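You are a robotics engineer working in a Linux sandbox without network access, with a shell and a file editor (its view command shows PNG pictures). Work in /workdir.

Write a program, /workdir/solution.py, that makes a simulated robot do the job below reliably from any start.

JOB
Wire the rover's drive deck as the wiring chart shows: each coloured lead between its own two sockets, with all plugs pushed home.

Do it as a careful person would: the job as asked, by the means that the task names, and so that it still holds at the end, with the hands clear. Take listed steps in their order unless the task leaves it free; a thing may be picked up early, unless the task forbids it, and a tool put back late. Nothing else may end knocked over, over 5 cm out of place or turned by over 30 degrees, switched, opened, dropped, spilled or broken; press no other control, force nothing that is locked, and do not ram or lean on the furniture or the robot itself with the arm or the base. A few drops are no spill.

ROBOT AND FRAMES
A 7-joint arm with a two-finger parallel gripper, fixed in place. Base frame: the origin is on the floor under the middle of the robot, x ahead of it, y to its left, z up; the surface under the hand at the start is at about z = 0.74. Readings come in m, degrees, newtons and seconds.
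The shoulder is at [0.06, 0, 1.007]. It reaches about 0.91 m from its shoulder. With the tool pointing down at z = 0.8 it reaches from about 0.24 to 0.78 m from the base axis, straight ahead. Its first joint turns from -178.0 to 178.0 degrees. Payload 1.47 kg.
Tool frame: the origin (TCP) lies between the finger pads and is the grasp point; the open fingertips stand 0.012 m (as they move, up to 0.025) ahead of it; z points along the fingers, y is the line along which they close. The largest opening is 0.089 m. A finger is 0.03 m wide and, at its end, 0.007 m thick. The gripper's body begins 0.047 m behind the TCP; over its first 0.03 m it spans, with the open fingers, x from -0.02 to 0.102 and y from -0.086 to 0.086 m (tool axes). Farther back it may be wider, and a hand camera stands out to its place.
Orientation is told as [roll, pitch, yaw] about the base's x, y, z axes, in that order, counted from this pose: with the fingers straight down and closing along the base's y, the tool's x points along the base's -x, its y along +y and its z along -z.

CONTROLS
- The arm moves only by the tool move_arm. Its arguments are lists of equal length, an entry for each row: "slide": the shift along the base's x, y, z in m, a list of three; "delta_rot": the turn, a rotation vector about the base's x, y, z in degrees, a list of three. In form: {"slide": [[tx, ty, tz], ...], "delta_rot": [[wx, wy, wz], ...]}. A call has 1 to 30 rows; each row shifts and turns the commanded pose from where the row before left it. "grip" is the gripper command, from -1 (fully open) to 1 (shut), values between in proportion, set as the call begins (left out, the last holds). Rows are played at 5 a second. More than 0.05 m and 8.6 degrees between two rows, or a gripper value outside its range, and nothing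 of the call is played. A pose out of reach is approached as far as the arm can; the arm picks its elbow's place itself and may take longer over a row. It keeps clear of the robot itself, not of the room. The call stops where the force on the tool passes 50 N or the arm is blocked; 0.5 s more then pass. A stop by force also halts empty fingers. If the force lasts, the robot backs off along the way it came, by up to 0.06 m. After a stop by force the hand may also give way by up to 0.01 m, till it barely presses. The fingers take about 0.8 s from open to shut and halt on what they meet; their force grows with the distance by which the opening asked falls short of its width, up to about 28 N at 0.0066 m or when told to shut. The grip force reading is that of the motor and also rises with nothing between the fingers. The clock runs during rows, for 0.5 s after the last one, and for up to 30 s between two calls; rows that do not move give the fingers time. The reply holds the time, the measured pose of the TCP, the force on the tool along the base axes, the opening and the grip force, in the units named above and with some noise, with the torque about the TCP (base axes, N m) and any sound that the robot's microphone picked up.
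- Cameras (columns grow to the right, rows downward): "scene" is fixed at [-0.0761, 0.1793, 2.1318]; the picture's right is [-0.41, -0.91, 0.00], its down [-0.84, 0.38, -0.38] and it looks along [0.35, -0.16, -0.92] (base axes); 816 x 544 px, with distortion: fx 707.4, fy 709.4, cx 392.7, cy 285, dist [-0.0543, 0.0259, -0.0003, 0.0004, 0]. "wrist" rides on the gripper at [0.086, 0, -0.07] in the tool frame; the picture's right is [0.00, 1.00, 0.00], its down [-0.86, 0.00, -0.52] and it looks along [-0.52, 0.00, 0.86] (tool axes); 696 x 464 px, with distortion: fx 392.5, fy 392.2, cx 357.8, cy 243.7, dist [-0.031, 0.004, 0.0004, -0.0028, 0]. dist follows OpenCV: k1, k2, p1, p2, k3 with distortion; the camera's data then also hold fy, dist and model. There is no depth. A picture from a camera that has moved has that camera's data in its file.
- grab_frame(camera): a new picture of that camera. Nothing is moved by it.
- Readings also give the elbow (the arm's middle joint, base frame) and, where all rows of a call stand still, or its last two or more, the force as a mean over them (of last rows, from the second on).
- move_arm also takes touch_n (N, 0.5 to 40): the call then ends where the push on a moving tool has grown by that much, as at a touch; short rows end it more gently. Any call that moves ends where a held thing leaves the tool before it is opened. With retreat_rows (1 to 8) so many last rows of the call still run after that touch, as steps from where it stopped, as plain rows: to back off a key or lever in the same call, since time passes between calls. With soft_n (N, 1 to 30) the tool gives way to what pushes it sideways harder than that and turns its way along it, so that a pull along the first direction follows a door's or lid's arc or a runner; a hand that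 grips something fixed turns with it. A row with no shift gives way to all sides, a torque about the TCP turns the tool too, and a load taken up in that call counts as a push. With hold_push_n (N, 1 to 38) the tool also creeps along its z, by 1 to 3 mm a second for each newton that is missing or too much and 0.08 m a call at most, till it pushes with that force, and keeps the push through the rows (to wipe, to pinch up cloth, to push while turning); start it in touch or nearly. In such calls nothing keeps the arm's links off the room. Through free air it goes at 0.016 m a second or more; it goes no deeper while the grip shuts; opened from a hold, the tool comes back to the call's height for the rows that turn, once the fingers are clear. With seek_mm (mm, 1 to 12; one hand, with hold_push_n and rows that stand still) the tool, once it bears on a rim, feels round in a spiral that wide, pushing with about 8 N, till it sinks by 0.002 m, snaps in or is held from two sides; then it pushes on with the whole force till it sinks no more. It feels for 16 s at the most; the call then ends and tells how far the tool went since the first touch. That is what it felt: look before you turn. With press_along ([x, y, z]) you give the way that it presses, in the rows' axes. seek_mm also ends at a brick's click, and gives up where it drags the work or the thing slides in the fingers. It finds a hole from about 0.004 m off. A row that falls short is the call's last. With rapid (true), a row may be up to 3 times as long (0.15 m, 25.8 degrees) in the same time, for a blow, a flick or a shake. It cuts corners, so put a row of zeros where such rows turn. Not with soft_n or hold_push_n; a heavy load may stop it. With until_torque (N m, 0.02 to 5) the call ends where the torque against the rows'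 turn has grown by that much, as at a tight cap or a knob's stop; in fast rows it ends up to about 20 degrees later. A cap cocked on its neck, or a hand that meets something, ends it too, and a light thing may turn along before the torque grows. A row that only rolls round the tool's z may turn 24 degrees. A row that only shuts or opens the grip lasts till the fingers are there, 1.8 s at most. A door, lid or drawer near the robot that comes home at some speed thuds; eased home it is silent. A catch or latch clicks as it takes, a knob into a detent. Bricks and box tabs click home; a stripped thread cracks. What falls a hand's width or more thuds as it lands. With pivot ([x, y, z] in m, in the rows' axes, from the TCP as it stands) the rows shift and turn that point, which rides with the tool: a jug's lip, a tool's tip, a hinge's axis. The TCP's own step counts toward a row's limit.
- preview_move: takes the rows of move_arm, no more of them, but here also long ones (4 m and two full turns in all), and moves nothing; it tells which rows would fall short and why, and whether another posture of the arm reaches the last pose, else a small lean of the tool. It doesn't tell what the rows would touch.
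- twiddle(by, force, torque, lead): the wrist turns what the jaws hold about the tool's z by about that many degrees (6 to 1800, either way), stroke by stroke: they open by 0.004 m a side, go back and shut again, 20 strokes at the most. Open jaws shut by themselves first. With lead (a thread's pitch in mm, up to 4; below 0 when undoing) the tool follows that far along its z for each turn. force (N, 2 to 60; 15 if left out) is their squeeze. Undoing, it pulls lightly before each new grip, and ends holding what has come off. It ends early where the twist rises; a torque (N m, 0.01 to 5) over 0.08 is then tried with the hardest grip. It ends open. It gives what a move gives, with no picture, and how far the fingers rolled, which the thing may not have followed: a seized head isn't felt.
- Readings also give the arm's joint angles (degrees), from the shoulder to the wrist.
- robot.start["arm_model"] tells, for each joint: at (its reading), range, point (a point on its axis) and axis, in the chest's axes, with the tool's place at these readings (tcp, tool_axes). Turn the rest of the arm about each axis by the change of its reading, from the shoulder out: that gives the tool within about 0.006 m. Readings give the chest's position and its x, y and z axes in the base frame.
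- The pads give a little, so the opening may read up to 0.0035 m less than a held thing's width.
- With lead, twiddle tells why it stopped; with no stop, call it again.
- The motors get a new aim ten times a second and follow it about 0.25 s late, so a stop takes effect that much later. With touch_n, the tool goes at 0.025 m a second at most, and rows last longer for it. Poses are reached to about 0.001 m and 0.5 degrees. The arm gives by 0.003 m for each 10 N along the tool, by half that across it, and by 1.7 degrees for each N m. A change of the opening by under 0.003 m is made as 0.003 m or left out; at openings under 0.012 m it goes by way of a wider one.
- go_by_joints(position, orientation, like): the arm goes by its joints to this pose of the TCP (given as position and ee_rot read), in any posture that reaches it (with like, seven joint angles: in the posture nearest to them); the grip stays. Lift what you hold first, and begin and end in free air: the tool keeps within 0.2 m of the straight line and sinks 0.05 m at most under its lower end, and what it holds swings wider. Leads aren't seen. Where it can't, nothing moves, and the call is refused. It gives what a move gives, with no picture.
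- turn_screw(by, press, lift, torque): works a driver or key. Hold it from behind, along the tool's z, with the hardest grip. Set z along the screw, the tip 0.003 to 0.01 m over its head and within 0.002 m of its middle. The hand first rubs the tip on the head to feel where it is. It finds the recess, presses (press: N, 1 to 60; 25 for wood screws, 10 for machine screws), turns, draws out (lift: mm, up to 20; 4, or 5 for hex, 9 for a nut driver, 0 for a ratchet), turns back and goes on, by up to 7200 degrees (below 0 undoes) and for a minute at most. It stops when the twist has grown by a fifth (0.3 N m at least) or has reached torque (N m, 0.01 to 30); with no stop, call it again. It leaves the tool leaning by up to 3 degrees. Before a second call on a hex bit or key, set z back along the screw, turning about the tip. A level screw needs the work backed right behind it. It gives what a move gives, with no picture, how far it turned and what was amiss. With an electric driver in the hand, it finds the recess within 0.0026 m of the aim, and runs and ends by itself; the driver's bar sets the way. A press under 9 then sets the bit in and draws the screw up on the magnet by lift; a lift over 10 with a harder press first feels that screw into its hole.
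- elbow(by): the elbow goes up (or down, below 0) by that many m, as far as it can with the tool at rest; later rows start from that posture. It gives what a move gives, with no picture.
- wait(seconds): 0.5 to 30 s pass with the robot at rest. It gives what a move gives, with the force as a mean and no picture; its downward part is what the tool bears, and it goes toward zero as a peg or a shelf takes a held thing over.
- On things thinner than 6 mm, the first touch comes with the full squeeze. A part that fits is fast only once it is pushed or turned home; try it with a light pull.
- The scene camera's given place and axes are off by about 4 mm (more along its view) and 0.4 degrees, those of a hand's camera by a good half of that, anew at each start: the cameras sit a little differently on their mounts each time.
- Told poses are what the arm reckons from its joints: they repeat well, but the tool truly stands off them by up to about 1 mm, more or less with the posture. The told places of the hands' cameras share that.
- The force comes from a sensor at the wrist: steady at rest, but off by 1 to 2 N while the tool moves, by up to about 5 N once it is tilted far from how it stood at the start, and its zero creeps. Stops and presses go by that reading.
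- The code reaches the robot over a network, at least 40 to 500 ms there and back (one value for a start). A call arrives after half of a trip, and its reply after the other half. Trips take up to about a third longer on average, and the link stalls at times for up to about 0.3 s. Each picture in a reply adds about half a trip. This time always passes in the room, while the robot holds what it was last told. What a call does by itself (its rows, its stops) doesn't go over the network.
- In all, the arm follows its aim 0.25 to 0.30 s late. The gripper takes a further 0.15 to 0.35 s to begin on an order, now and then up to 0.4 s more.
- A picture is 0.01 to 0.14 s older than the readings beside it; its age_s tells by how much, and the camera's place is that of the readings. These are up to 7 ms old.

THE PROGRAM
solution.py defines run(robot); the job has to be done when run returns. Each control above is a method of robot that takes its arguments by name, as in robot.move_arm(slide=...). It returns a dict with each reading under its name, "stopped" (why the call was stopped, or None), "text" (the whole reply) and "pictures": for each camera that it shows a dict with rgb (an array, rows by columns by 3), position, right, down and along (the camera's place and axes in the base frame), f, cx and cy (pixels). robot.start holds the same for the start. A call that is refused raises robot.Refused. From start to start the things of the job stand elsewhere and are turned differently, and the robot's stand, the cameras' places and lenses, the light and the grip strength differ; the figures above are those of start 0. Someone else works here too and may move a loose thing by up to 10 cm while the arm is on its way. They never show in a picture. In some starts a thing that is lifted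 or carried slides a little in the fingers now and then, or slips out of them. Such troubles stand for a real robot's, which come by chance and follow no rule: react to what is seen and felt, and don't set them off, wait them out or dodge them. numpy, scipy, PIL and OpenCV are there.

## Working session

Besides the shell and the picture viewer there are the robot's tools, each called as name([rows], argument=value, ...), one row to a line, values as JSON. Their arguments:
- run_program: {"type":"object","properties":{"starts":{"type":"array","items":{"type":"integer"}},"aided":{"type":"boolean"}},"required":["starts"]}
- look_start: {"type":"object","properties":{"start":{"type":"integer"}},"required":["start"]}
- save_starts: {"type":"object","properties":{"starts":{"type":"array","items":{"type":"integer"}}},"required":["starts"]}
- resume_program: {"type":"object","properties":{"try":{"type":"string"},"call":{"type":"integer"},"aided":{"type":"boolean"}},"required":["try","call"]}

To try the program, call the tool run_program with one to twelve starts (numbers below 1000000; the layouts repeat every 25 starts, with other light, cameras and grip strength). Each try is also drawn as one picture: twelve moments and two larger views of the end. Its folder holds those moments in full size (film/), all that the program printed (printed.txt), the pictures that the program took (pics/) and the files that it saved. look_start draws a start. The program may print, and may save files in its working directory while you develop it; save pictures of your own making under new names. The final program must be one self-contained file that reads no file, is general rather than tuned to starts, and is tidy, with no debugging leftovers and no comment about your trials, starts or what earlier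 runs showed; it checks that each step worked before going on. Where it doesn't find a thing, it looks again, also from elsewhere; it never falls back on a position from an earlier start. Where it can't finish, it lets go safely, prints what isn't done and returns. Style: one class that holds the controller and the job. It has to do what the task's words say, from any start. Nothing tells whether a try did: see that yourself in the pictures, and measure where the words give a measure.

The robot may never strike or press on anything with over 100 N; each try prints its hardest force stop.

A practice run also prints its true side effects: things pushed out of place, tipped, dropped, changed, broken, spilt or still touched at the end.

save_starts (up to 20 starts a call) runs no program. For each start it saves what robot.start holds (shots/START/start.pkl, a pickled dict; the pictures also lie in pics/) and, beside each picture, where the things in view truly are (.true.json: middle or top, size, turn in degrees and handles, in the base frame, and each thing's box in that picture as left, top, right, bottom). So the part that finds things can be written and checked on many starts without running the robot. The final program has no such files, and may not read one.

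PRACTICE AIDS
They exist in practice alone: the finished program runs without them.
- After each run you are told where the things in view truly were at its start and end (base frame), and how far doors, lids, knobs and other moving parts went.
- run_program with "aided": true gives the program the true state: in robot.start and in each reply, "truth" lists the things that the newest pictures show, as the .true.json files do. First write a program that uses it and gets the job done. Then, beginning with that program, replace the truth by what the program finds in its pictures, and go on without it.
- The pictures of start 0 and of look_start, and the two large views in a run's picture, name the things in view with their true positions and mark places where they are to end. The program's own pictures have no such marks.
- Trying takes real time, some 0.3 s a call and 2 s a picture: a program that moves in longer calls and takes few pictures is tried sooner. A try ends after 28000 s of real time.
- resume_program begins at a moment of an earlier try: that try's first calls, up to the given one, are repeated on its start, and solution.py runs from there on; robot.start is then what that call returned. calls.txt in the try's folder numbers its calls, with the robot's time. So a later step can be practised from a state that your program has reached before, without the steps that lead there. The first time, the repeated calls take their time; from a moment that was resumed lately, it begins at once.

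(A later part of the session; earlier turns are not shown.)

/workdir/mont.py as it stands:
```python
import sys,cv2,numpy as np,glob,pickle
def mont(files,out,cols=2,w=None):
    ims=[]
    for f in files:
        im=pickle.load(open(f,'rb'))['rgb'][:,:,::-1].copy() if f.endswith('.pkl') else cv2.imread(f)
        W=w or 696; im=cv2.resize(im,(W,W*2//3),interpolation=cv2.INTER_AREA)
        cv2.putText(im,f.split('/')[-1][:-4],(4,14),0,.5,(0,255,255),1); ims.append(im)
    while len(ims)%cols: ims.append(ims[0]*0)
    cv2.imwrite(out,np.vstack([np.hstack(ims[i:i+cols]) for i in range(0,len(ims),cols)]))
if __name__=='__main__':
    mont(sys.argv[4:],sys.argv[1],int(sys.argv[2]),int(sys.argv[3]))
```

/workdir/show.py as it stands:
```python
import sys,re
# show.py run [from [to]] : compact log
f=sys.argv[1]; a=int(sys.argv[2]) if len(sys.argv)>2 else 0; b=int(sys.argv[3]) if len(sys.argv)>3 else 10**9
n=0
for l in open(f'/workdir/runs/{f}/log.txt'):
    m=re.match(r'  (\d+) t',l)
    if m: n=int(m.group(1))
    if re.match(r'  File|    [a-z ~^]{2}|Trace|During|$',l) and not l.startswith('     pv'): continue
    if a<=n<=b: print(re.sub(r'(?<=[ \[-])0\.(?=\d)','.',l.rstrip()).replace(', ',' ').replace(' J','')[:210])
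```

View /workdir/v/a.png

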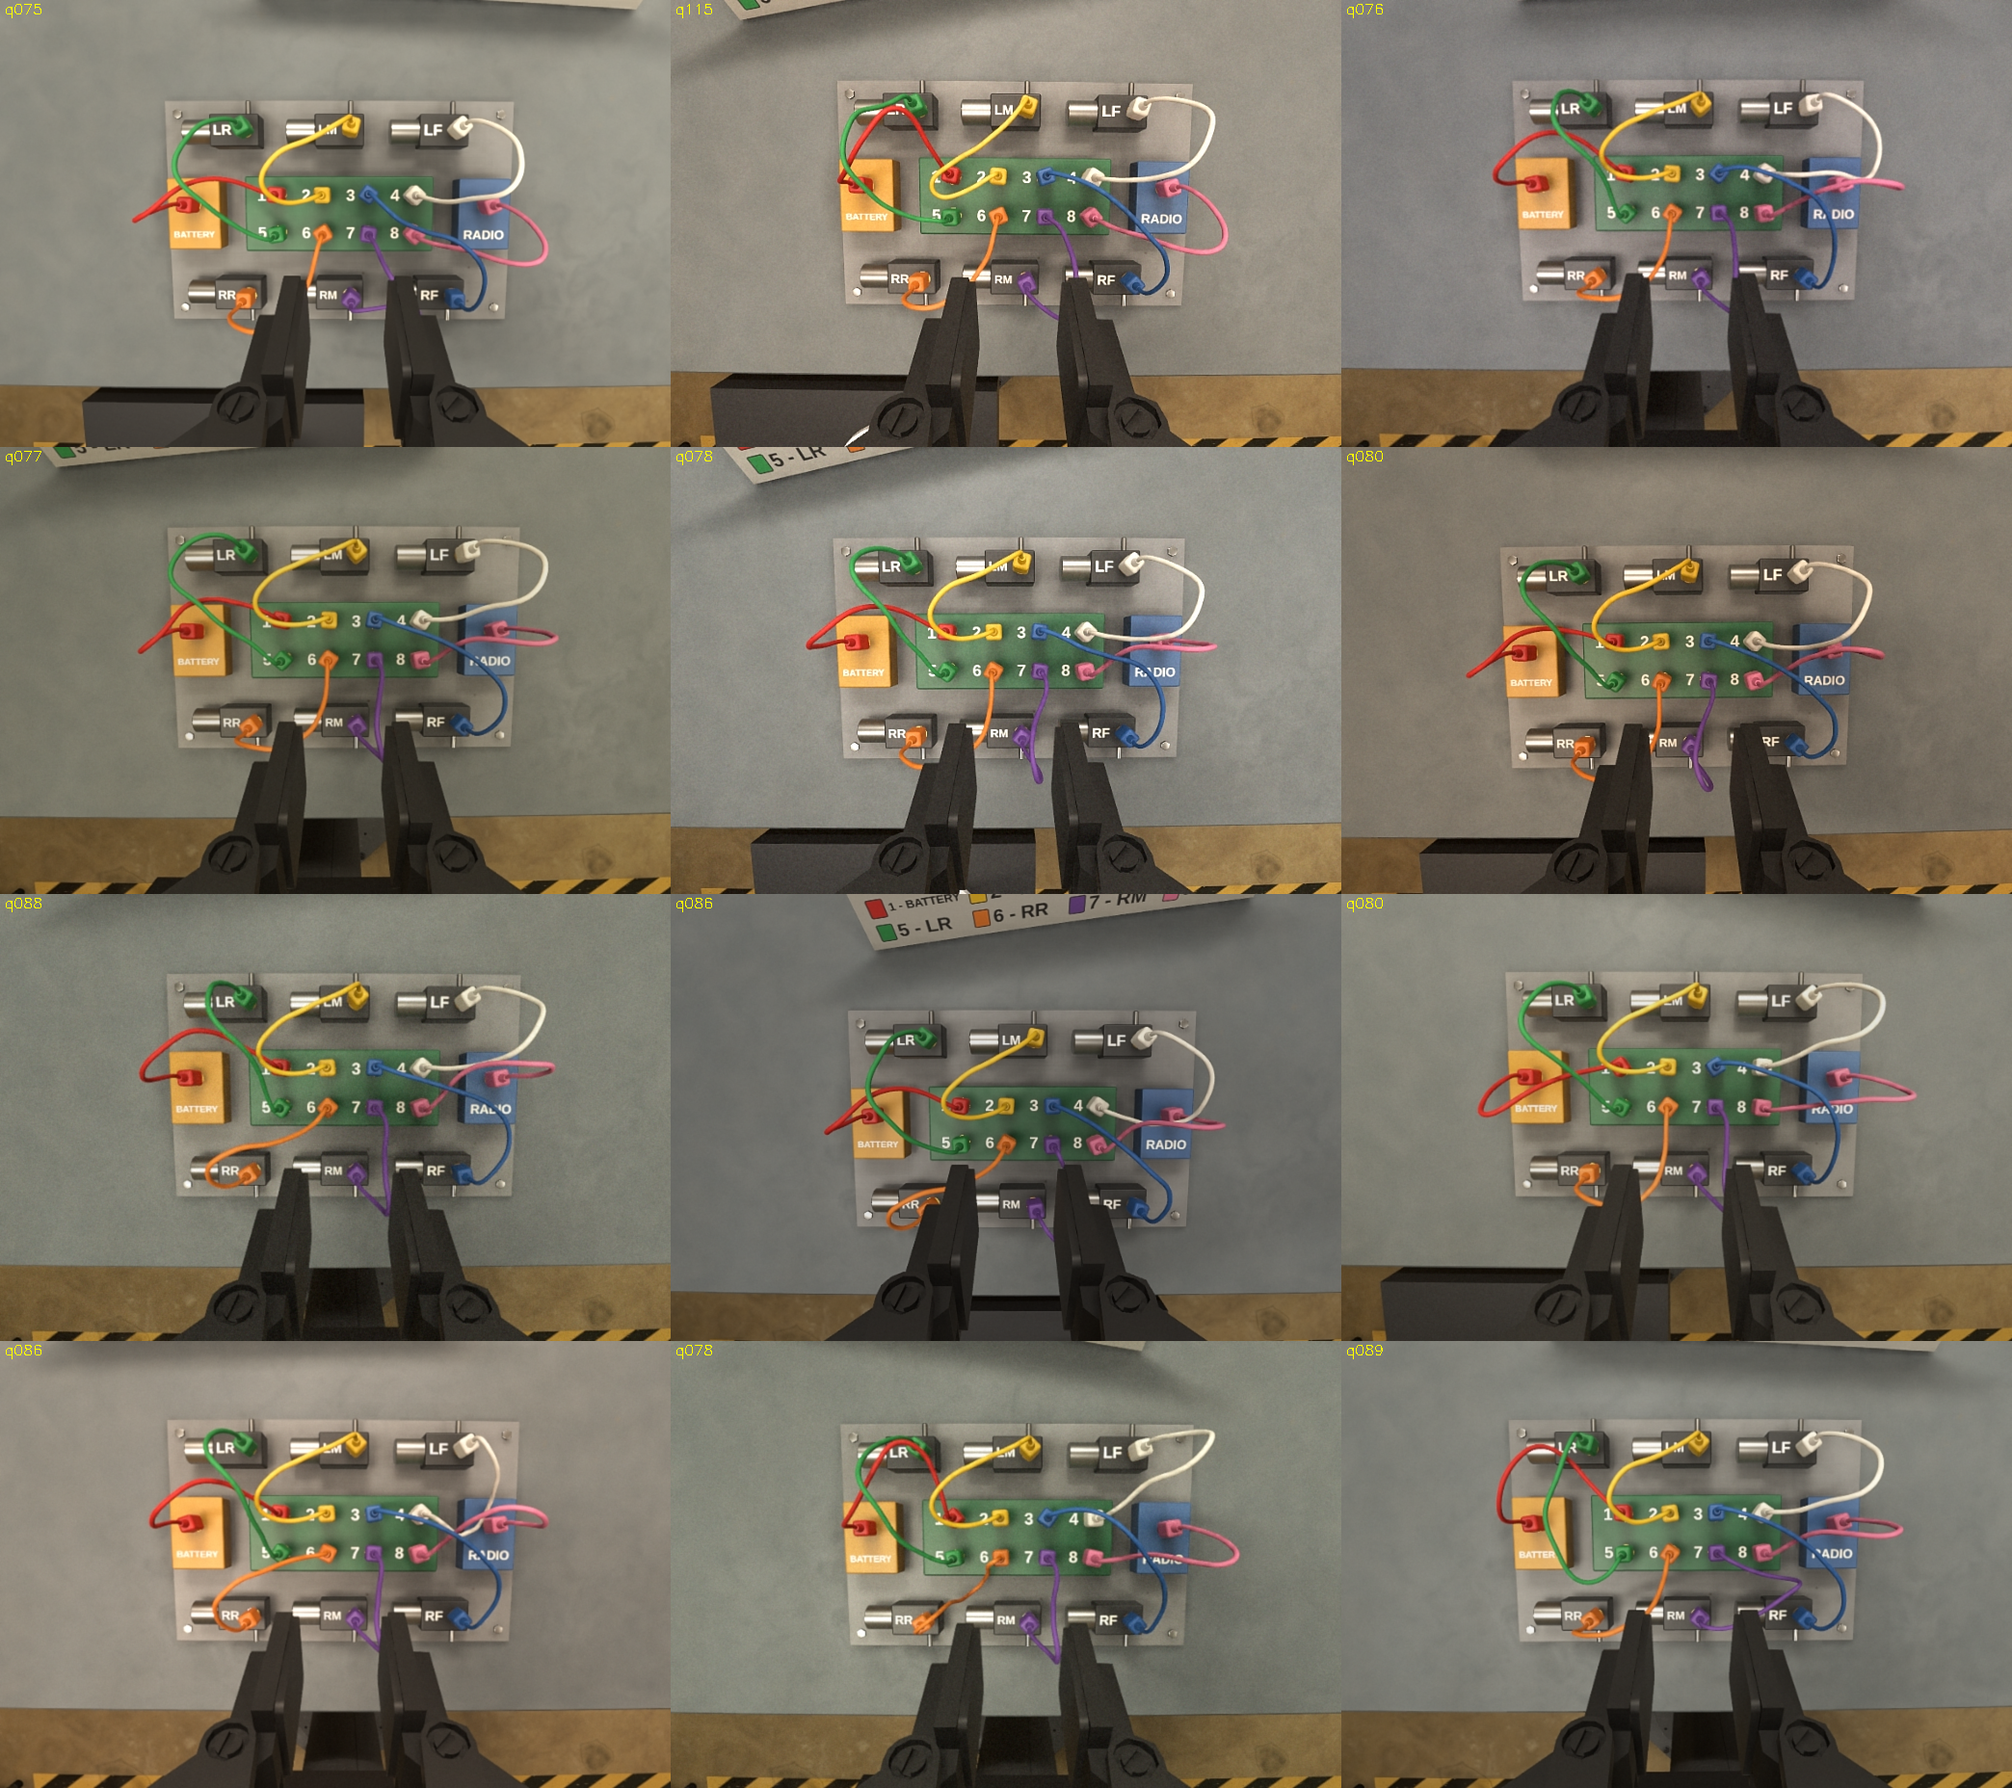

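```bash
cd /workdir && python3 show.py 031_start79 405 445 | cut -c1-240; d=runs/031_start79; grep -n "bring_first \[5\]" -A6 $d/log.txt | cut -c1-200; grep -n "wire_end" $d/log.txt | tr '\n' ' ' | cut -c1-900; python3 mont.py v/a.png 3 696 $d/q051.png $d/q054.png $d/q062.png $d/q067.png $d/q069.png $d/q076.png $d/q102.png $d/q103.png $d/q109.png
```

```text
  405 t631 mo1 grip=1.0000 [.2943 -.2860 .8070] [-135.5 -33.4] F [.4 .4 .6] M [-.07 .05 -.03] .016 28.1
  406 t633 mo7 hold=30 soft=1 [.2936 -.2864 .8061] [-134.8 -35.7] F [.6 1.5 29.6] M [.24 -.23 -.01] .016 27.6
  407 t635 mo4 hold=2 soft=1 [.2936 -.2861 .8062] [-135.2 -35.4] F [.0 -1.3 4.1] M [-.16 .03 -.05] .016 27.9
  408 t636 mo1 grip=0.4151 [.2936 -.2861 .8061] [-135.2 -35.4] F [.3 .3 .4] M [-.04 .07 .0] .026 .0
  409 t638 mo3  [.2939 -.2834 .8386] [-135.3 -35.6] F [.3 .3 .4] M [-.04 .06 .0] .026 .0
disentangle [] call 409
  410 t643 mo7 touc=4 [.2443 -.3331 .9330] [-135.3 9.8] F [.1 .2 .1] M [.01 .02 -.01] .026 .1
  411 t644 mo4  [.2443 -.3327 1.0124] [-135.2 9.7] F [.5 .2 .3] M [-.01 .07 -.01] .026 .0
wire_end [green] call 411
take [green] call 411
  412 t648 go0  [.4370 .1198 1.1691] [90.1 18.1] F [-.1 .2 .4] M [-.05 -.01 -.01] .026 .1 [12 -17 -5 103 17 91 -82]
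   pic 66
  414 t652 go0  [.4373 -.4206 1.1694] [-89.8 17.9] F [.6 .1 .5] M [.02 .08 -.05] .026 .1 [-28 10 -17 77 -10 81 46]
   pic 67
  416 t655 go0  [.4252 -.1163 1.0717] [50.2 24.9] F [.1 .2 .6] M [-.05 .04 -.01] .026 .1 [-26 -24 -4 127 24 74 -87]
   pic 68
 find_plugs -> [[[.3335 -.0232 .7521 339.3 23.1 12.6]] shot]
  419 t659 mo12 grip=0.4151 [.3830 .0858 .9189] [-21.1 25.1] F [1.1 -.1 .5] M [.04 .17 -.02] .026 .2
   pic 69
   refit True [.3370 -.0251 .7678 -17.1 67.7 -21.4] 1.1s err [1.6 2.1 1.7] yaw -19 true dip 71
take !! the plug is out of reach
wire_end !! the plug is out of reach
wire_end [green] call 420
take [green] call 420
disentangle [] call 420
  421 t665 mo4 touc=4 [.4487 .0605 .9319] [-21.1 25.0] F [1.0 .0 .8] M [.01 .19 -.03] .026 .0
  422 t666 mo4  [.4487 .0608 1.0133] [-21.1 25.0] F [1.0 .0 .5] M [.02 .16 -.03] .026 .1
  423 t669 go0  [.4373 .1190 1.1692] [90.1 18.0] F [-.1 .4 .5] M [-.07 -.02 -.03] .026 .1 [12 -16 -5 103 17 91 -82]
   pic 70
  425 t673 go0  [.4369 -.4205 1.1691] [-89.9 17.8] F [.6 .0 .1] M [.01 .09 -.03] .026 .1 [-29 10 -16 76 -10 82 46]
   pic 71
  427 t676 go0  [.4251 -.1167 1.0721] [50.0 25.2] F [.3 .2 .7] M [-.04 .06 -.01] .026 .1 [-27 -24 -4 127 24 74 -87]
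   pic 72
 find_plugs -> [[[.3325 -.0226 .7480 339.6 .0157 .0038]] shot]
  430 t680 mo13 grip=0.4151 [.3721 .0909 .9148] [-20.3 29.7] F [1.0 .0 .7] M [.03 .18 -.03] .026 .0 [-10 -51 45 169 22 33 32]
   pic 73
   refit True [.3367 -.0251 .7668 -17.9 68.8 -22.2] 1.0s err [1.3 2.  .7] yaw -20 true dip 71
take !! the plug is out of reach
wire_end !! the plug is out of reach
wire_end [green] call 431
take [green] call 431
disentangle [] call 431
  432 t686 mo4 touc=4 [.4374 .0673 .9325] [-20.2 30.0] F [1.1 .1 .5] M [.02 .2 -.03] .026 .0
  433 t687 mo4  [.4368 .0668 1.0128] [-20.2 30.0] F [1.1 -.1 .4] M [.02 .18 -.03] .026 .1
  434 t690 go0  [.4369 .1197 1.1691] [90.1 18.0] F [-.2 .6 .5] M [-.11 -.04 -.03] .026 .2 [10 -16 -3 103 17 91 -82]
   pic 74
  436 t694 go0  [.4371 -.4204 1.1689] [-90.0 17.8] F [1.0 -.1 .3] M [.03 .16 -.06] .026 .1 [-29 10 -16 76 -10 82 46]
   pic 75
  438 t697 go0  [.4246 -.1166 1.0722] [50.0 25.1] F [.3 .2 .6] M [-.05 .06 -.01] .026 .0 [-27 -24 -4 127 24 74 -87]
   pic 76
 find_plugs -> [[[.3337 -.0230 .7524 338.7 24.8 13.9]] shot]
  441 t701 mo12 grip=0.4151 [.3862 .0861 .9184] [-21.6 24.7] F [.8 .0 .6] M [.01 .17 -.03] .026 .3
   pic 77
   refit True [.3371 -.0248 .7679 340.3 68.6 152.7] 1.5s err [1.8 2.3 1.8] yaw -22 true dip 71
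take !! the plug is out of reach
wire_end !! the plug is out of reach
wire_end [green] call 442
unplug [5] call 442
  444 t706 mo15 grip=0.3251 [.3767 -.0943 .8460] [-89.7 -11.7] F [.0 .4 .2] M [-.07 .0 .0] .03 .1 [-35 -12 13 151 19 47 53]
  445 t708 mo2 touc=12 [.3792 -.0944 .8161] [-89.5 -11.9] F [-.1 .4 .7] M [-.06 .0 .0] .03 .0  stopped in row 2: the force on the tool changed by as much as was asked; the commanded pose now lies on the row's l
71:bring_first [5] call 65
72- lay_ways -> [103.4 107.4 99.4 111.4]
73-  67 t99 mo30  [0.3431 0.0540 0.9440] [-76.5 45.0] F [0.8, 0.1, -0.3] M [-0.04, 0.09, -0.1] 0.016 27.1 J [-15, -36, 52, 151, -17, 67, 113] 
74-  68 t103 mo15  [0.3760 -0.1007 0.8611] [-90.3 -26.1] F [-0.5, 0.5, -0.5] M [-0.04, -0.07, -0.04] 0.016 28.1 J [-17, -7, -14, 144, 24, 59, 44] 
75-plug_in [5] call 68
76-   pic 17 believed [-5.9  0.  26.2] a30 off-vertical 4 | true [-7.5  0.2 22.7] off-vertical 5 at [0.376, -0.084, 0.844]
77-set_in [[0.3765 -0.0856 0.7724] -90.3 -26.1] call 69
--
697:bring_first [5] call 564
698- lay_ways -> [103.4 91.4 115.4 119.4]
699-  566 t914 mo30  [0.3685 -0.0480 0.8814] [-76.7 62.9] F [1.0, 0.5, 0.3] M [0.04, 0.09, -0.16] 0.016 28.0 J [-38, -20, 68, 158, -51, 60, 140] 
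700-  567 t918 mo15  [0.3827 -0.0863 0.8606] [-0.3000 -8.0] F [0.2, 0.4, 0.0] M [-0.05, 0.02, -0.01] 0.016 27.9 J [22, -13, -35, 146, -12, 53, -4] 
701-plug_in [5] call 567
702-   pic 101 believed [-3.8  0.  21.5] a12 off-vertical 4 | true [-6.7  0.8 21.7] off-vertical 5 at [0.373, -0.087, 0.84]
703-set_in [[0.3772 -0.0852 0.7728] -0.3000 -8.0] call 568
--
757:bring_first [5] call 601
758- lay_ways -> [119.4 87.4 91.4 115.4]
759-  603 t994 mo30  [0.3623 -0.0561 0.8780] [-50.4 51.2] F [1.9, -0.1, 0.4] M [0.06, 0.23, -0.18] 0.016 27.4 J [-9, -39, 20, 176, -70, 33, 120] 
760-  604 t996 mo11  [0.3841 -0.0856 0.8601] [-0.1000 -8.0] F [0.3, 0.2, 0.0] M [-0.03, 0.03, -0.02] 0.016 28.3 J  
761-plug_in [5] call 604
762-   pic 108 believed [-3.8  0.  21.5] a12 off-vertical 4 | true [-8.2  0.3 21.5] off-vertical 6 at [0.373, -0.086, 0.84]
763-set_in [[0.3769 -0.0853 0.7730] -0.0722 -8.0] call 605
20:wire_end [red] call 19 56:wire_end [green] call 50 92:wire_end [orange] call 81 123:wire_end [yellow] call 107 159:wire_end [pink] call 138 195:wire_end [white] call 169 237:wire_end [blue] call 202 275:wire_end [purple] call 233 312:wire_end [purple] call 263 365:wire_end [yellow] call 313 396:wire_end [orange] call 337 446:wire_end [blue] call 382 482:wire_end [green] call 411 495:wire_end !! the plug is out of reach 496:wire_end [green] call 420 512:wire_end !! the plug is out of reach 513:wire_end [green] call 431 529:wire_end !! the plug is out of reach 530:wire_end [green] call 442 540:wire_end !! the fingers did not close on the plugged-in end 541:wire_end [green] call 449 552:wire_end !! the plug is out of reach 553:wire_end [green] call 456 569:wire_end !! the plug is out of reach 570:wire_end [green] call 467 586:wire_end !! the plug is out of reach 587:wire_end [white] call
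```

View /workdir/v/a.png

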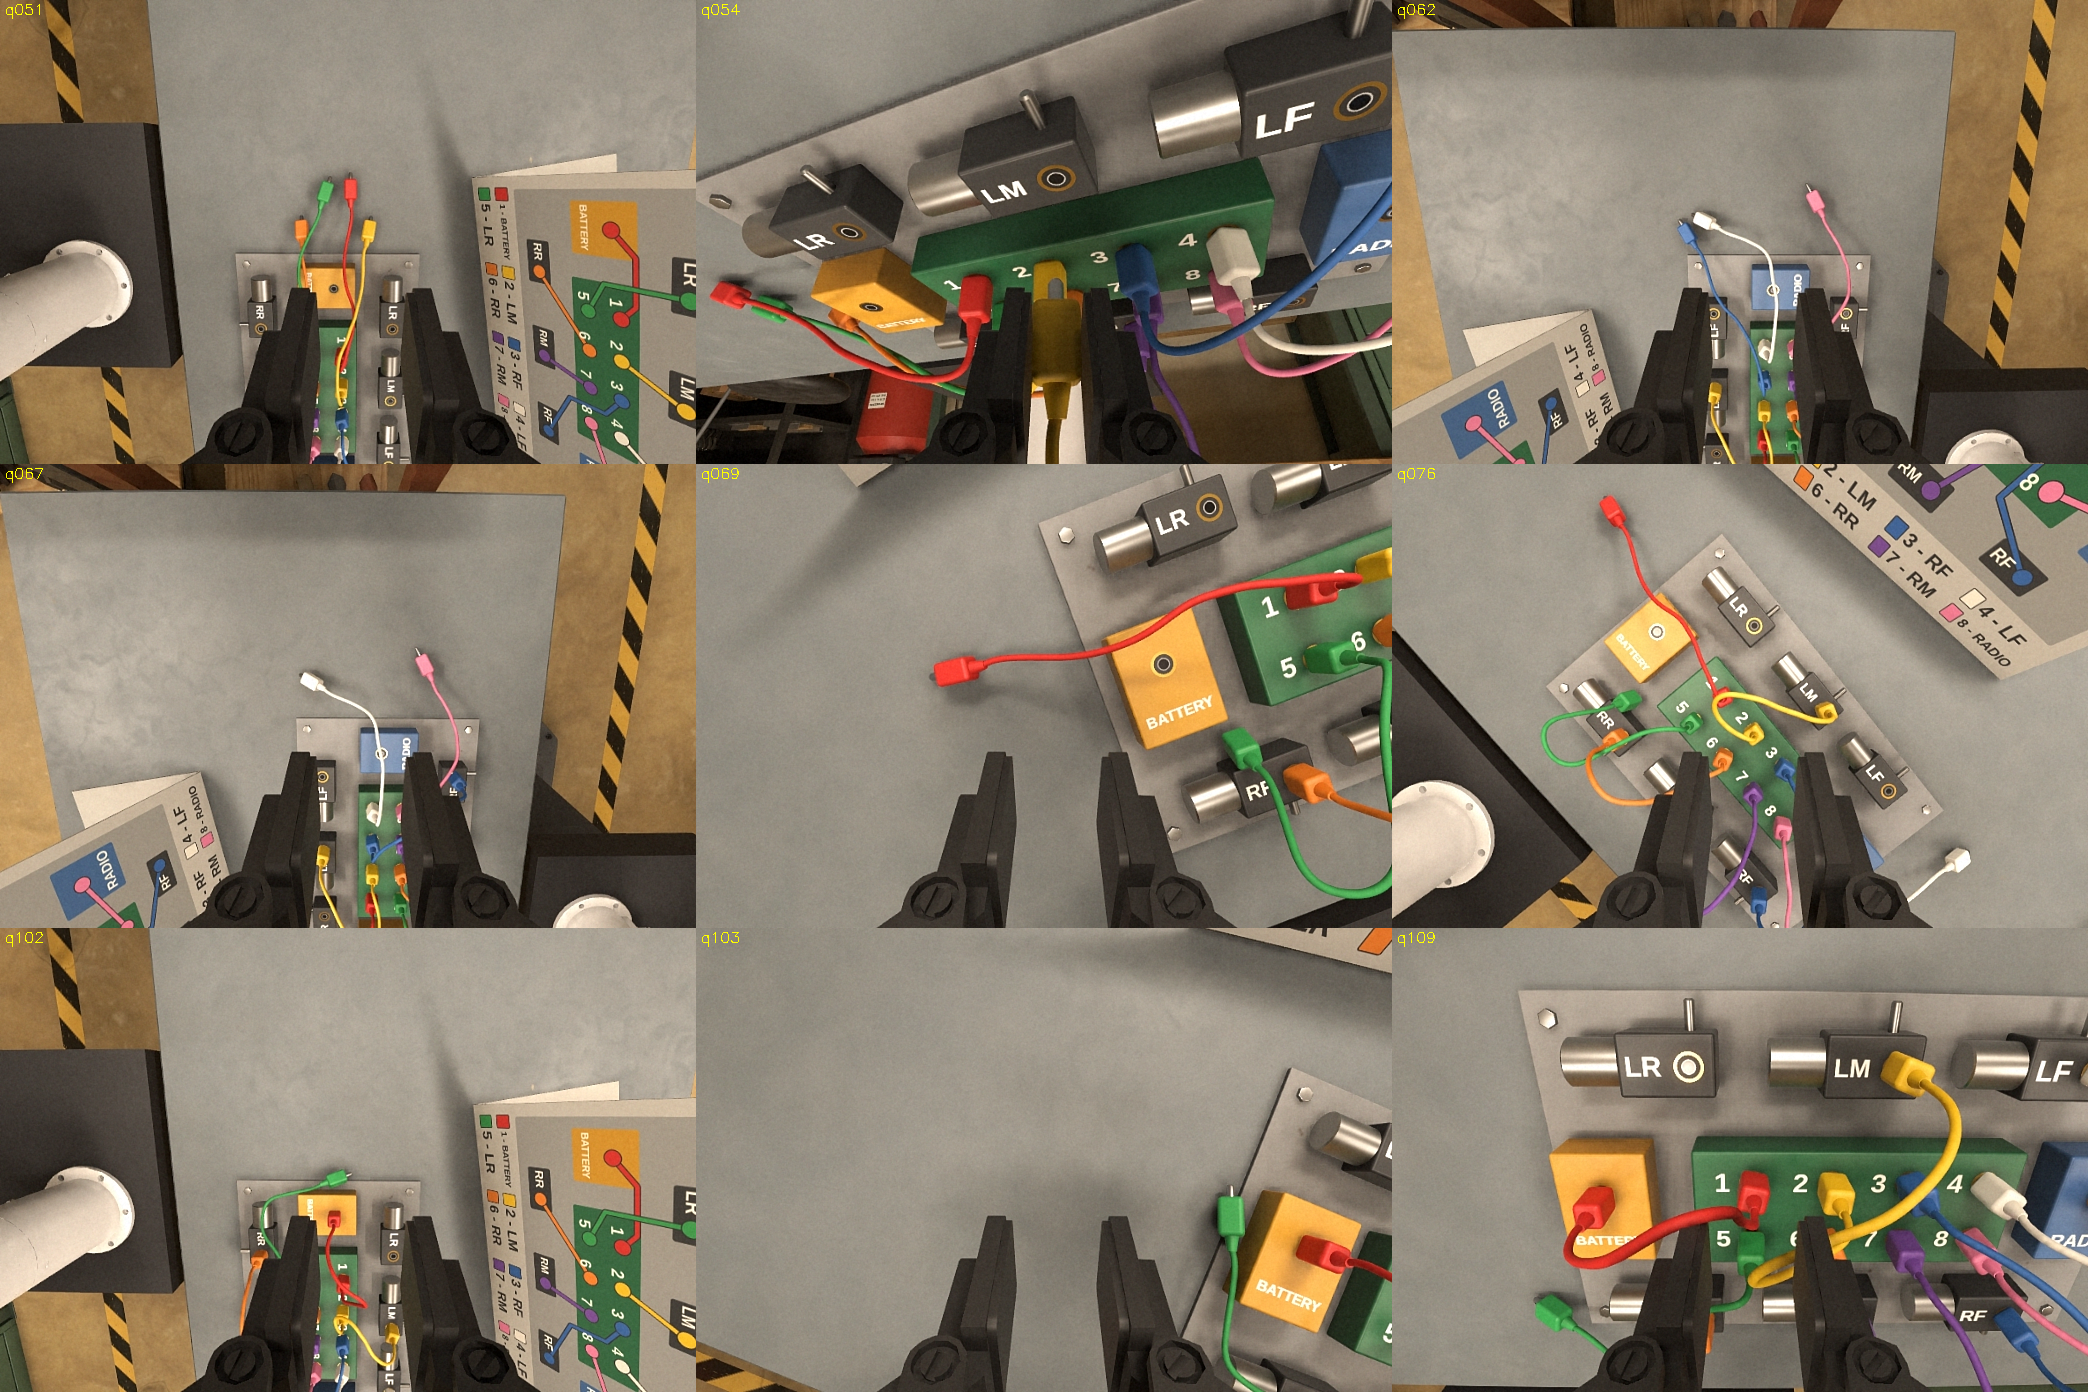

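```bash
cd /workdir && cat build.sh && wc -l src/*.py && cat src/a_geo.py
```

```text
#!/bin/bash
# build.sh [main file]: with a main file builds the development version, without it the final one
cd /workdir
if [ -n "$1" ]; then cat src/[a-e]_*.py devtail.py $1 > solution.py; else cat src/[a-e]_*.py > solution.py; fi
python3 -m py_compile solution.py && wc -l solution.py
  253 src/a_geo.py
  250 src/b_see.py
  307 src/c_arm.py
  521 src/d_job.py
  107 src/e_run.py
 1438 total
"""Wires the rover's drive deck after the chart that stands behind it.

The hand camera finds the deck, reads the chart and finds each plug. First one plug of each lead is taken off
the table, with the hand leaning back, and trailed to the hub, so that the other is left lying beside the deck;
then those go to their own sockets. A plug's pin is felt into the socket and pushed until it snaps. Where the
hand has no room to bring the pin upright, the plug is swivelled in the socket between the eased fingers.
"""
import contextlib
import itertools
from types import SimpleNamespace

import cv2
import numpy as np
from scipy.optimize import least_squares, linear_sum_assignment, minimize
from scipy.spatial.transform import Rotation

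UP = np.array([0.0, 0.0, 1.0])
STILL = np.zeros(3)
TABLE = .74

# The deck, about the middle of the hub's top: x towards the chart, y towards the battery.
HUB = {'1': (.020, .0645), '2': (.020, .0175), '3': (.020, -.0295), '4': (.020, -.0765),
       '5': (-.020, .0645), '6': (-.020, .0175), '7': (-.020, -.0295), '8': (-.020, -.0765)}
MOTORS = {'LR': (.088, .0985), 'LM': (.088, -.0115), 'LF': (.088, -.1215),
          'RR': (-.088, .0985), 'RM': (-.088, -.0115), 'RF': (-.088, -.1215)}
OUTER = {'BATTERY': (.010, .1555), 'RADIO': (.010, -.1545), **MOTORS}
SOCKETS = {**HUB, **OUTER}
DECK_HEIGHT = .0325
PLATE, BOLT = (.125, .195, .004), (.110, .180, .008)
# Its blocks: x from and to, y from and to, and the lead colours that a block may be taken for.
BLOCKS = [(-.039, .039, -.099, .099, ('green',)), (-.038, .038, .127, .183, ('orange', 'yellow')),
          (-.038, .038, -.183, -.127, ('blue',))]
BLOCKS += [(x - .016, x + .016, y - .014, y + .068, ()) for x, y in MOTORS.values()]

# Room that is left to the counter beyond the table's right edge: from which y outwards, and up to which height.
COUNTER = ((-.492, .1), (-.58, .3))
# The bearing in which the cord from a socket of the hub leaves room for those beside it.
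FAN = {'1': 76, '2': 68, '3': -68, '4': -82, '5': 104, '6': 110, '7': -118, '8': -92}

# The chart: half its width, its length up the slope, its lean, its stand's depth, and how it draws the deck.
CHART = SimpleNamespace(half=.21, length=.30, lean=30.0, foot=.16, middle=.1675, squeeze=.84)

# The leads: hue from and to, and the usual saturation, with the table taken as neutral.
COLOURS = {'red': (-7, 13, .66), 'orange': (15, 38, .66), 'yellow': (40, 72, .62), 'green': (100, 165, .48),
           'blue': (200, 242, .52), 'purple': (252, 305, .47), 'pink': (315, 352, .40), 'white': None}

# A plug, about the middle of its body and along its pin.
PINS = {colour: (.0275, .0015) if colour == 'pink' else (.024, .0025) for colour in COLOURS}  # its tip, its radius
BODY = np.array([np.multiply(side, np.array([.0095, .0055, .0055]) + .0025 * np.array(way) / np.linalg.norm(way))
                 for side in itertools.product((-1, 1), repeat=3)
                 for way in itertools.product((0, 1), repeat=3) if any(way)])
SLEEVE, STUB = (np.array([(x, r * np.cos(a), r * np.sin(a)) for x, r in ends for a in np.arange(8) * np.pi / 4])
                for ends in (((-.011, .0045), (-.022, .0031)), ((-.020, .0021), (-.029, .0021))))

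BLEED = .6  # pixels by which a colour spreads past its edge

# The hand, in the tool frame.
LENS = np.array([.086, 0.0, -.070])
LENS_TILT = 31.0
FINGERTIP = .0245
HEEL = -.015
FINGER_ENDS = np.array([(x, y, FINGERTIP) for x in (HEEL, -HEEL) for y in (-.016, .016)])
SHOULDER = np.array([.06, 0.0, 1.007])
# Balls that take up the fingers, then the rest of the hand and the wrist with a margin: x, y, z, radius.
FINGER_BALLS = np.array([(x, side * y, z, r) for side in (-1, 1) for y, z, r in ((.016, .0205, .004), (.021, 0, .008))
                         for x in (-.015 + r, 0, .015 - r)])
HAND_BALLS = np.array([(x, side * y, z, r) for side in (-1, 1) for x, y, z, r in
                       ((0, .035, -.03, .022), (0, .04, -.06, .026), (.045, .015, -.068, .022),
                        (.086, .012, -.068, .022), (.086, .035, -.068, .022))]
                      + [(0, 0, z, .053) for z in (-.11, -.15, -.19, -.23, -.26)])
WRIST = SimpleNamespace(behind=.247, aside=.076, radius=.065, nearest=.21, farthest=.635, swing=168)
WIDEST, AJAR = .0889, .026
LEVER = (.0285, .010)  # where a plug swivels in eased fingers: behind its tip, and towards the camera
PROUD = .015  # how far the middle of a seated plug's body stands over its socket
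HOVER, OVER_LEADS, OVER_ARCHES = .045, .125, .16  # heights over the deck
SPAN = .22  # how far from its socket a lead's free end comes to lie
SLANT = 4  # the lean with which a pin is set in, since the push tips the hand the other way
STEEPEST = 68  # the largest angle between pin and fingers with which a plug can be set in


def altered(record, **changes):
    return SimpleNamespace(**{**vars(record), **changes})


def turn(vector):
    """The matrix of a rotation vector in degrees."""
    return Rotation.from_rotvec(vector, degrees=True).as_matrix()


def wrap(angle):
    return (angle + 180) % 360 - 180


def heading(angle):
    return np.array([np.cos(np.radians(angle)), np.sin(np.radians(angle)), 0.0])


def bearing(vector):
    return np.degrees(np.arctan2(vector[1], vector[0]))


def unit(vector):
    return vector / (np.linalg.norm(vector, axis=-1, keepdims=True) + 1e-12)


def ramp(value, low, high):
    return np.clip((value - low) / (high - low), 0, 1)


def tool_axes(yaw, tilt):
    """The tool frame with the camera's side towards yaw and the fingers swung that way by tilt."""
    return turn([0, 0, yaw]) @ turn([0, -tilt, 0]) @ np.diag([1.0, -1.0, -1.0])


def tool_angles(axes):
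    """The yaw and tilt of a tool frame."""
    return np.degrees([np.arctan2(axes[0, 1], -axes[1, 1]), np.arctan2(axes[2, 0], -axes[2, 2])])


def in_tool(angle):
    """The way that lies by an angle from the tool's z towards its x."""
    return np.array([np.sin(np.radians(angle)), 0.0, np.cos(np.radians(angle))])


def grip_for(opening):
    return float(np.clip(1 - 2 * opening / WIDEST, -1, 1))


def raised(pose, height):
    return (pose[0] + height * UP, *pose[1:])


def at_height(pose, z):
    return (np.array([*pose[0][:2], z]), *pose[1:])


def spare_reach(place, yaw, tilt):
    """How far a pose lies within what the arm and its last joint can reach; below zero outside it."""
    way = tool_axes(yaw, tilt)[:, 2]
    back = place - WRIST.behind * way - SHOULDER
    wrist = back - WRIST.aside * unit(back - (back @ way) * way)
    return min(WRIST.farthest - np.linalg.norm(wrist), np.linalg.norm(back[:2]) - WRIST.nearest,
               (WRIST.swing + 1 - abs(wrap(yaw - bearing(place - SHOULDER)))) / 100)


def drawn_in(place, yaw, tilt):
    """A pose shifted to or from the robot as far as it takes to be well within reach."""
    out = heading(bearing(place - SHOULDER))
    shifts = sorted(np.arange(-.3, .15, .01), key=abs)
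    return place + out * next((s for s in shifts if spare_reach(place + s * out, yaw, tilt) > .009), 0), yaw, tilt


def hold_of(colour, middle, angle):
    """How a plug sits in the fingers: its tip in the tool frame, and its pin's angle from the tool's z."""
    return SimpleNamespace(colour=colour, tip=middle + PINS[colour][0] * in_tool(angle), angle=angle, tries=0)


def pivot_of(hold):
    """The point, in the tool frame, about which a held plug swivels."""
    return hold.tip - LEVER[0] * in_tool(hold.angle) + LEVER[1] * in_tool(hold.angle + 90)


def travel_for(lean):
    """How far the fingers have to move on to bring a leaning plug upright on its tip."""
    return LEVER[0] * np.sin(np.radians(lean)) + LEVER[1] * (1 - np.cos(np.radians(lean)))


def swivelled(hold, by):
    """A hold after the plug has swivelled by an angle."""
    pivot = pivot_of(hold)
    return altered(hold, tip=pivot + turn([0, -by, 0]) @ (hold.tip - pivot), angle=hold.angle - by)


def box_distance(points, low, high):
    beyond = np.maximum(np.subtract(low, points), np.subtract(points, high))
    return np.linalg.norm(np.maximum(beyond, 0), axis=-1) + np.minimum(beyond.max(-1), 0)


def segment_distance(points, start, end):
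    """The level distance of points from a line between two places."""
    offset, line = (points - start)[..., :2], (end - start)[:2]
    return np.linalg.norm(offset - np.clip(offset @ line / (line @ line), 0, 1)[..., None] * line, axis=-1)


def plug_axes(plug):
    """A plug's frame; a plug is x, y, z of its body, the pin's bearing, its dip and its roll."""
    return Rotation.from_euler('ZYX', plug[3:6].T, degrees=True).as_matrix()


def corners(*spans):
    return np.array(list(itertools.product(*spans)))


def remounted(shot, mount):
    """The shot with its camera shifted (mm) and turned (degrees) in its own axes."""
    return altered(shot, place=shot.place + shot.axes @ mount[:3] / 1000, axes=shot.axes @ turn(mount[3:]))


def project(shot, points):
    """Pixels of points; those far outside the view land far outside the picture."""
    local = (np.asarray(points) - shot.place) @ shot.axes
    depth = np.maximum(local[..., 2], 1e-3)
    x, y = np.clip(local[..., 0] / depth, -1.6, 1.6), np.clip(local[..., 1] / depth, -1.6, 1.6)
    k1, k2, p1, p2, k3 = shot.dist
    r = x * x + y * y
    gain = 1 + r * (k1 + r * (k2 + r * k3))
    lens = shot.lens
    return np.stack([lens[0, 0] * (x * gain + 2 * p1 * x * y + p2 * (r + 2 * x * x)) + lens[0, 2],
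                     lens[1, 1] * (y * gain + 2 * p2 * x * y + p1 * (r + 2 * y * y)) + lens[1, 2]], -1)


def rays(shot, pixels):
    pixels = np.asarray(pixels, float)
    flat = cv2.undistortPoints(pixels.reshape(-1, 1, 2), shot.lens, shot.dist).reshape(pixels.shape)
    return unit(np.concatenate([flat, np.ones(flat.shape[:-1] + (1,))], -1) @ shot.axes.T)


def on_level(shot, pixels, z):
    way = rays(shot, pixels)
    return shot.place + way * ((z - shot.place[2]) / np.minimum(way[..., 2], -1e-3))[..., None]


def sample(shot, image, points, outside=0):
    """The values of an image of this shot at a two-dimensional array of points in the room."""
    at = project(shot, points).astype(np.float32)
    return cv2.remap(image, at[..., 0], at[..., 1], cv2.INTER_LINEAR, borderValue=(outside,) * 3)


def level_grid(centre, half_x, half_y, step):
    x, y = np.meshgrid(np.arange(-half_x, half_x + step / 2, step), np.arange(-half_y, half_y + step / 2, step),
                       indexing='ij')
    return np.stack([x, y, 0 * x], -1) + centre


def ring_centre(shot, guess, reach):
    """The middle of the most round pattern within reach of a guessed socket, and how marked it is."""
    step, rim = .0004, .0095
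    grid = level_grid(guess, reach + rim, reach + rim, step)
    if sample(shot, shot.clear, grid).min() < .99:
        return None, 0.0
    patch = np.sqrt(sample(shot, shot.rgb, grid))
    n = int(round(rim / step))
    radius = np.hypot(*np.mgrid[-n:n + 1, -n:n + 1])
    means = []
    for r in np.arange(4, n, 1.5):
        band = np.maximum(0, 1 - np.abs(radius - r) / 1.5).astype(np.float32)
        means.append(cv2.filter2D(patch, -1, band / band.sum())[n:-n, n:-n])
    score = (np.diff(means, axis=0) ** 2).sum((0, 3))
    i, j = np.unravel_index(score.argmax(), score.shape)
    if not (0 < i < score.shape[0] - 1 and 0 < j < score.shape[1] - 1):
        return None, 0.0
    shift = [(a - c) / (2 * (a - 2 * b + c)) for a, b, c in (score[i - 1:i + 2, j], score[i, j - 1:j + 2])]
    return grid[i + n, j + n] + step * np.array(shift + [0]), float(score[i, j])
```

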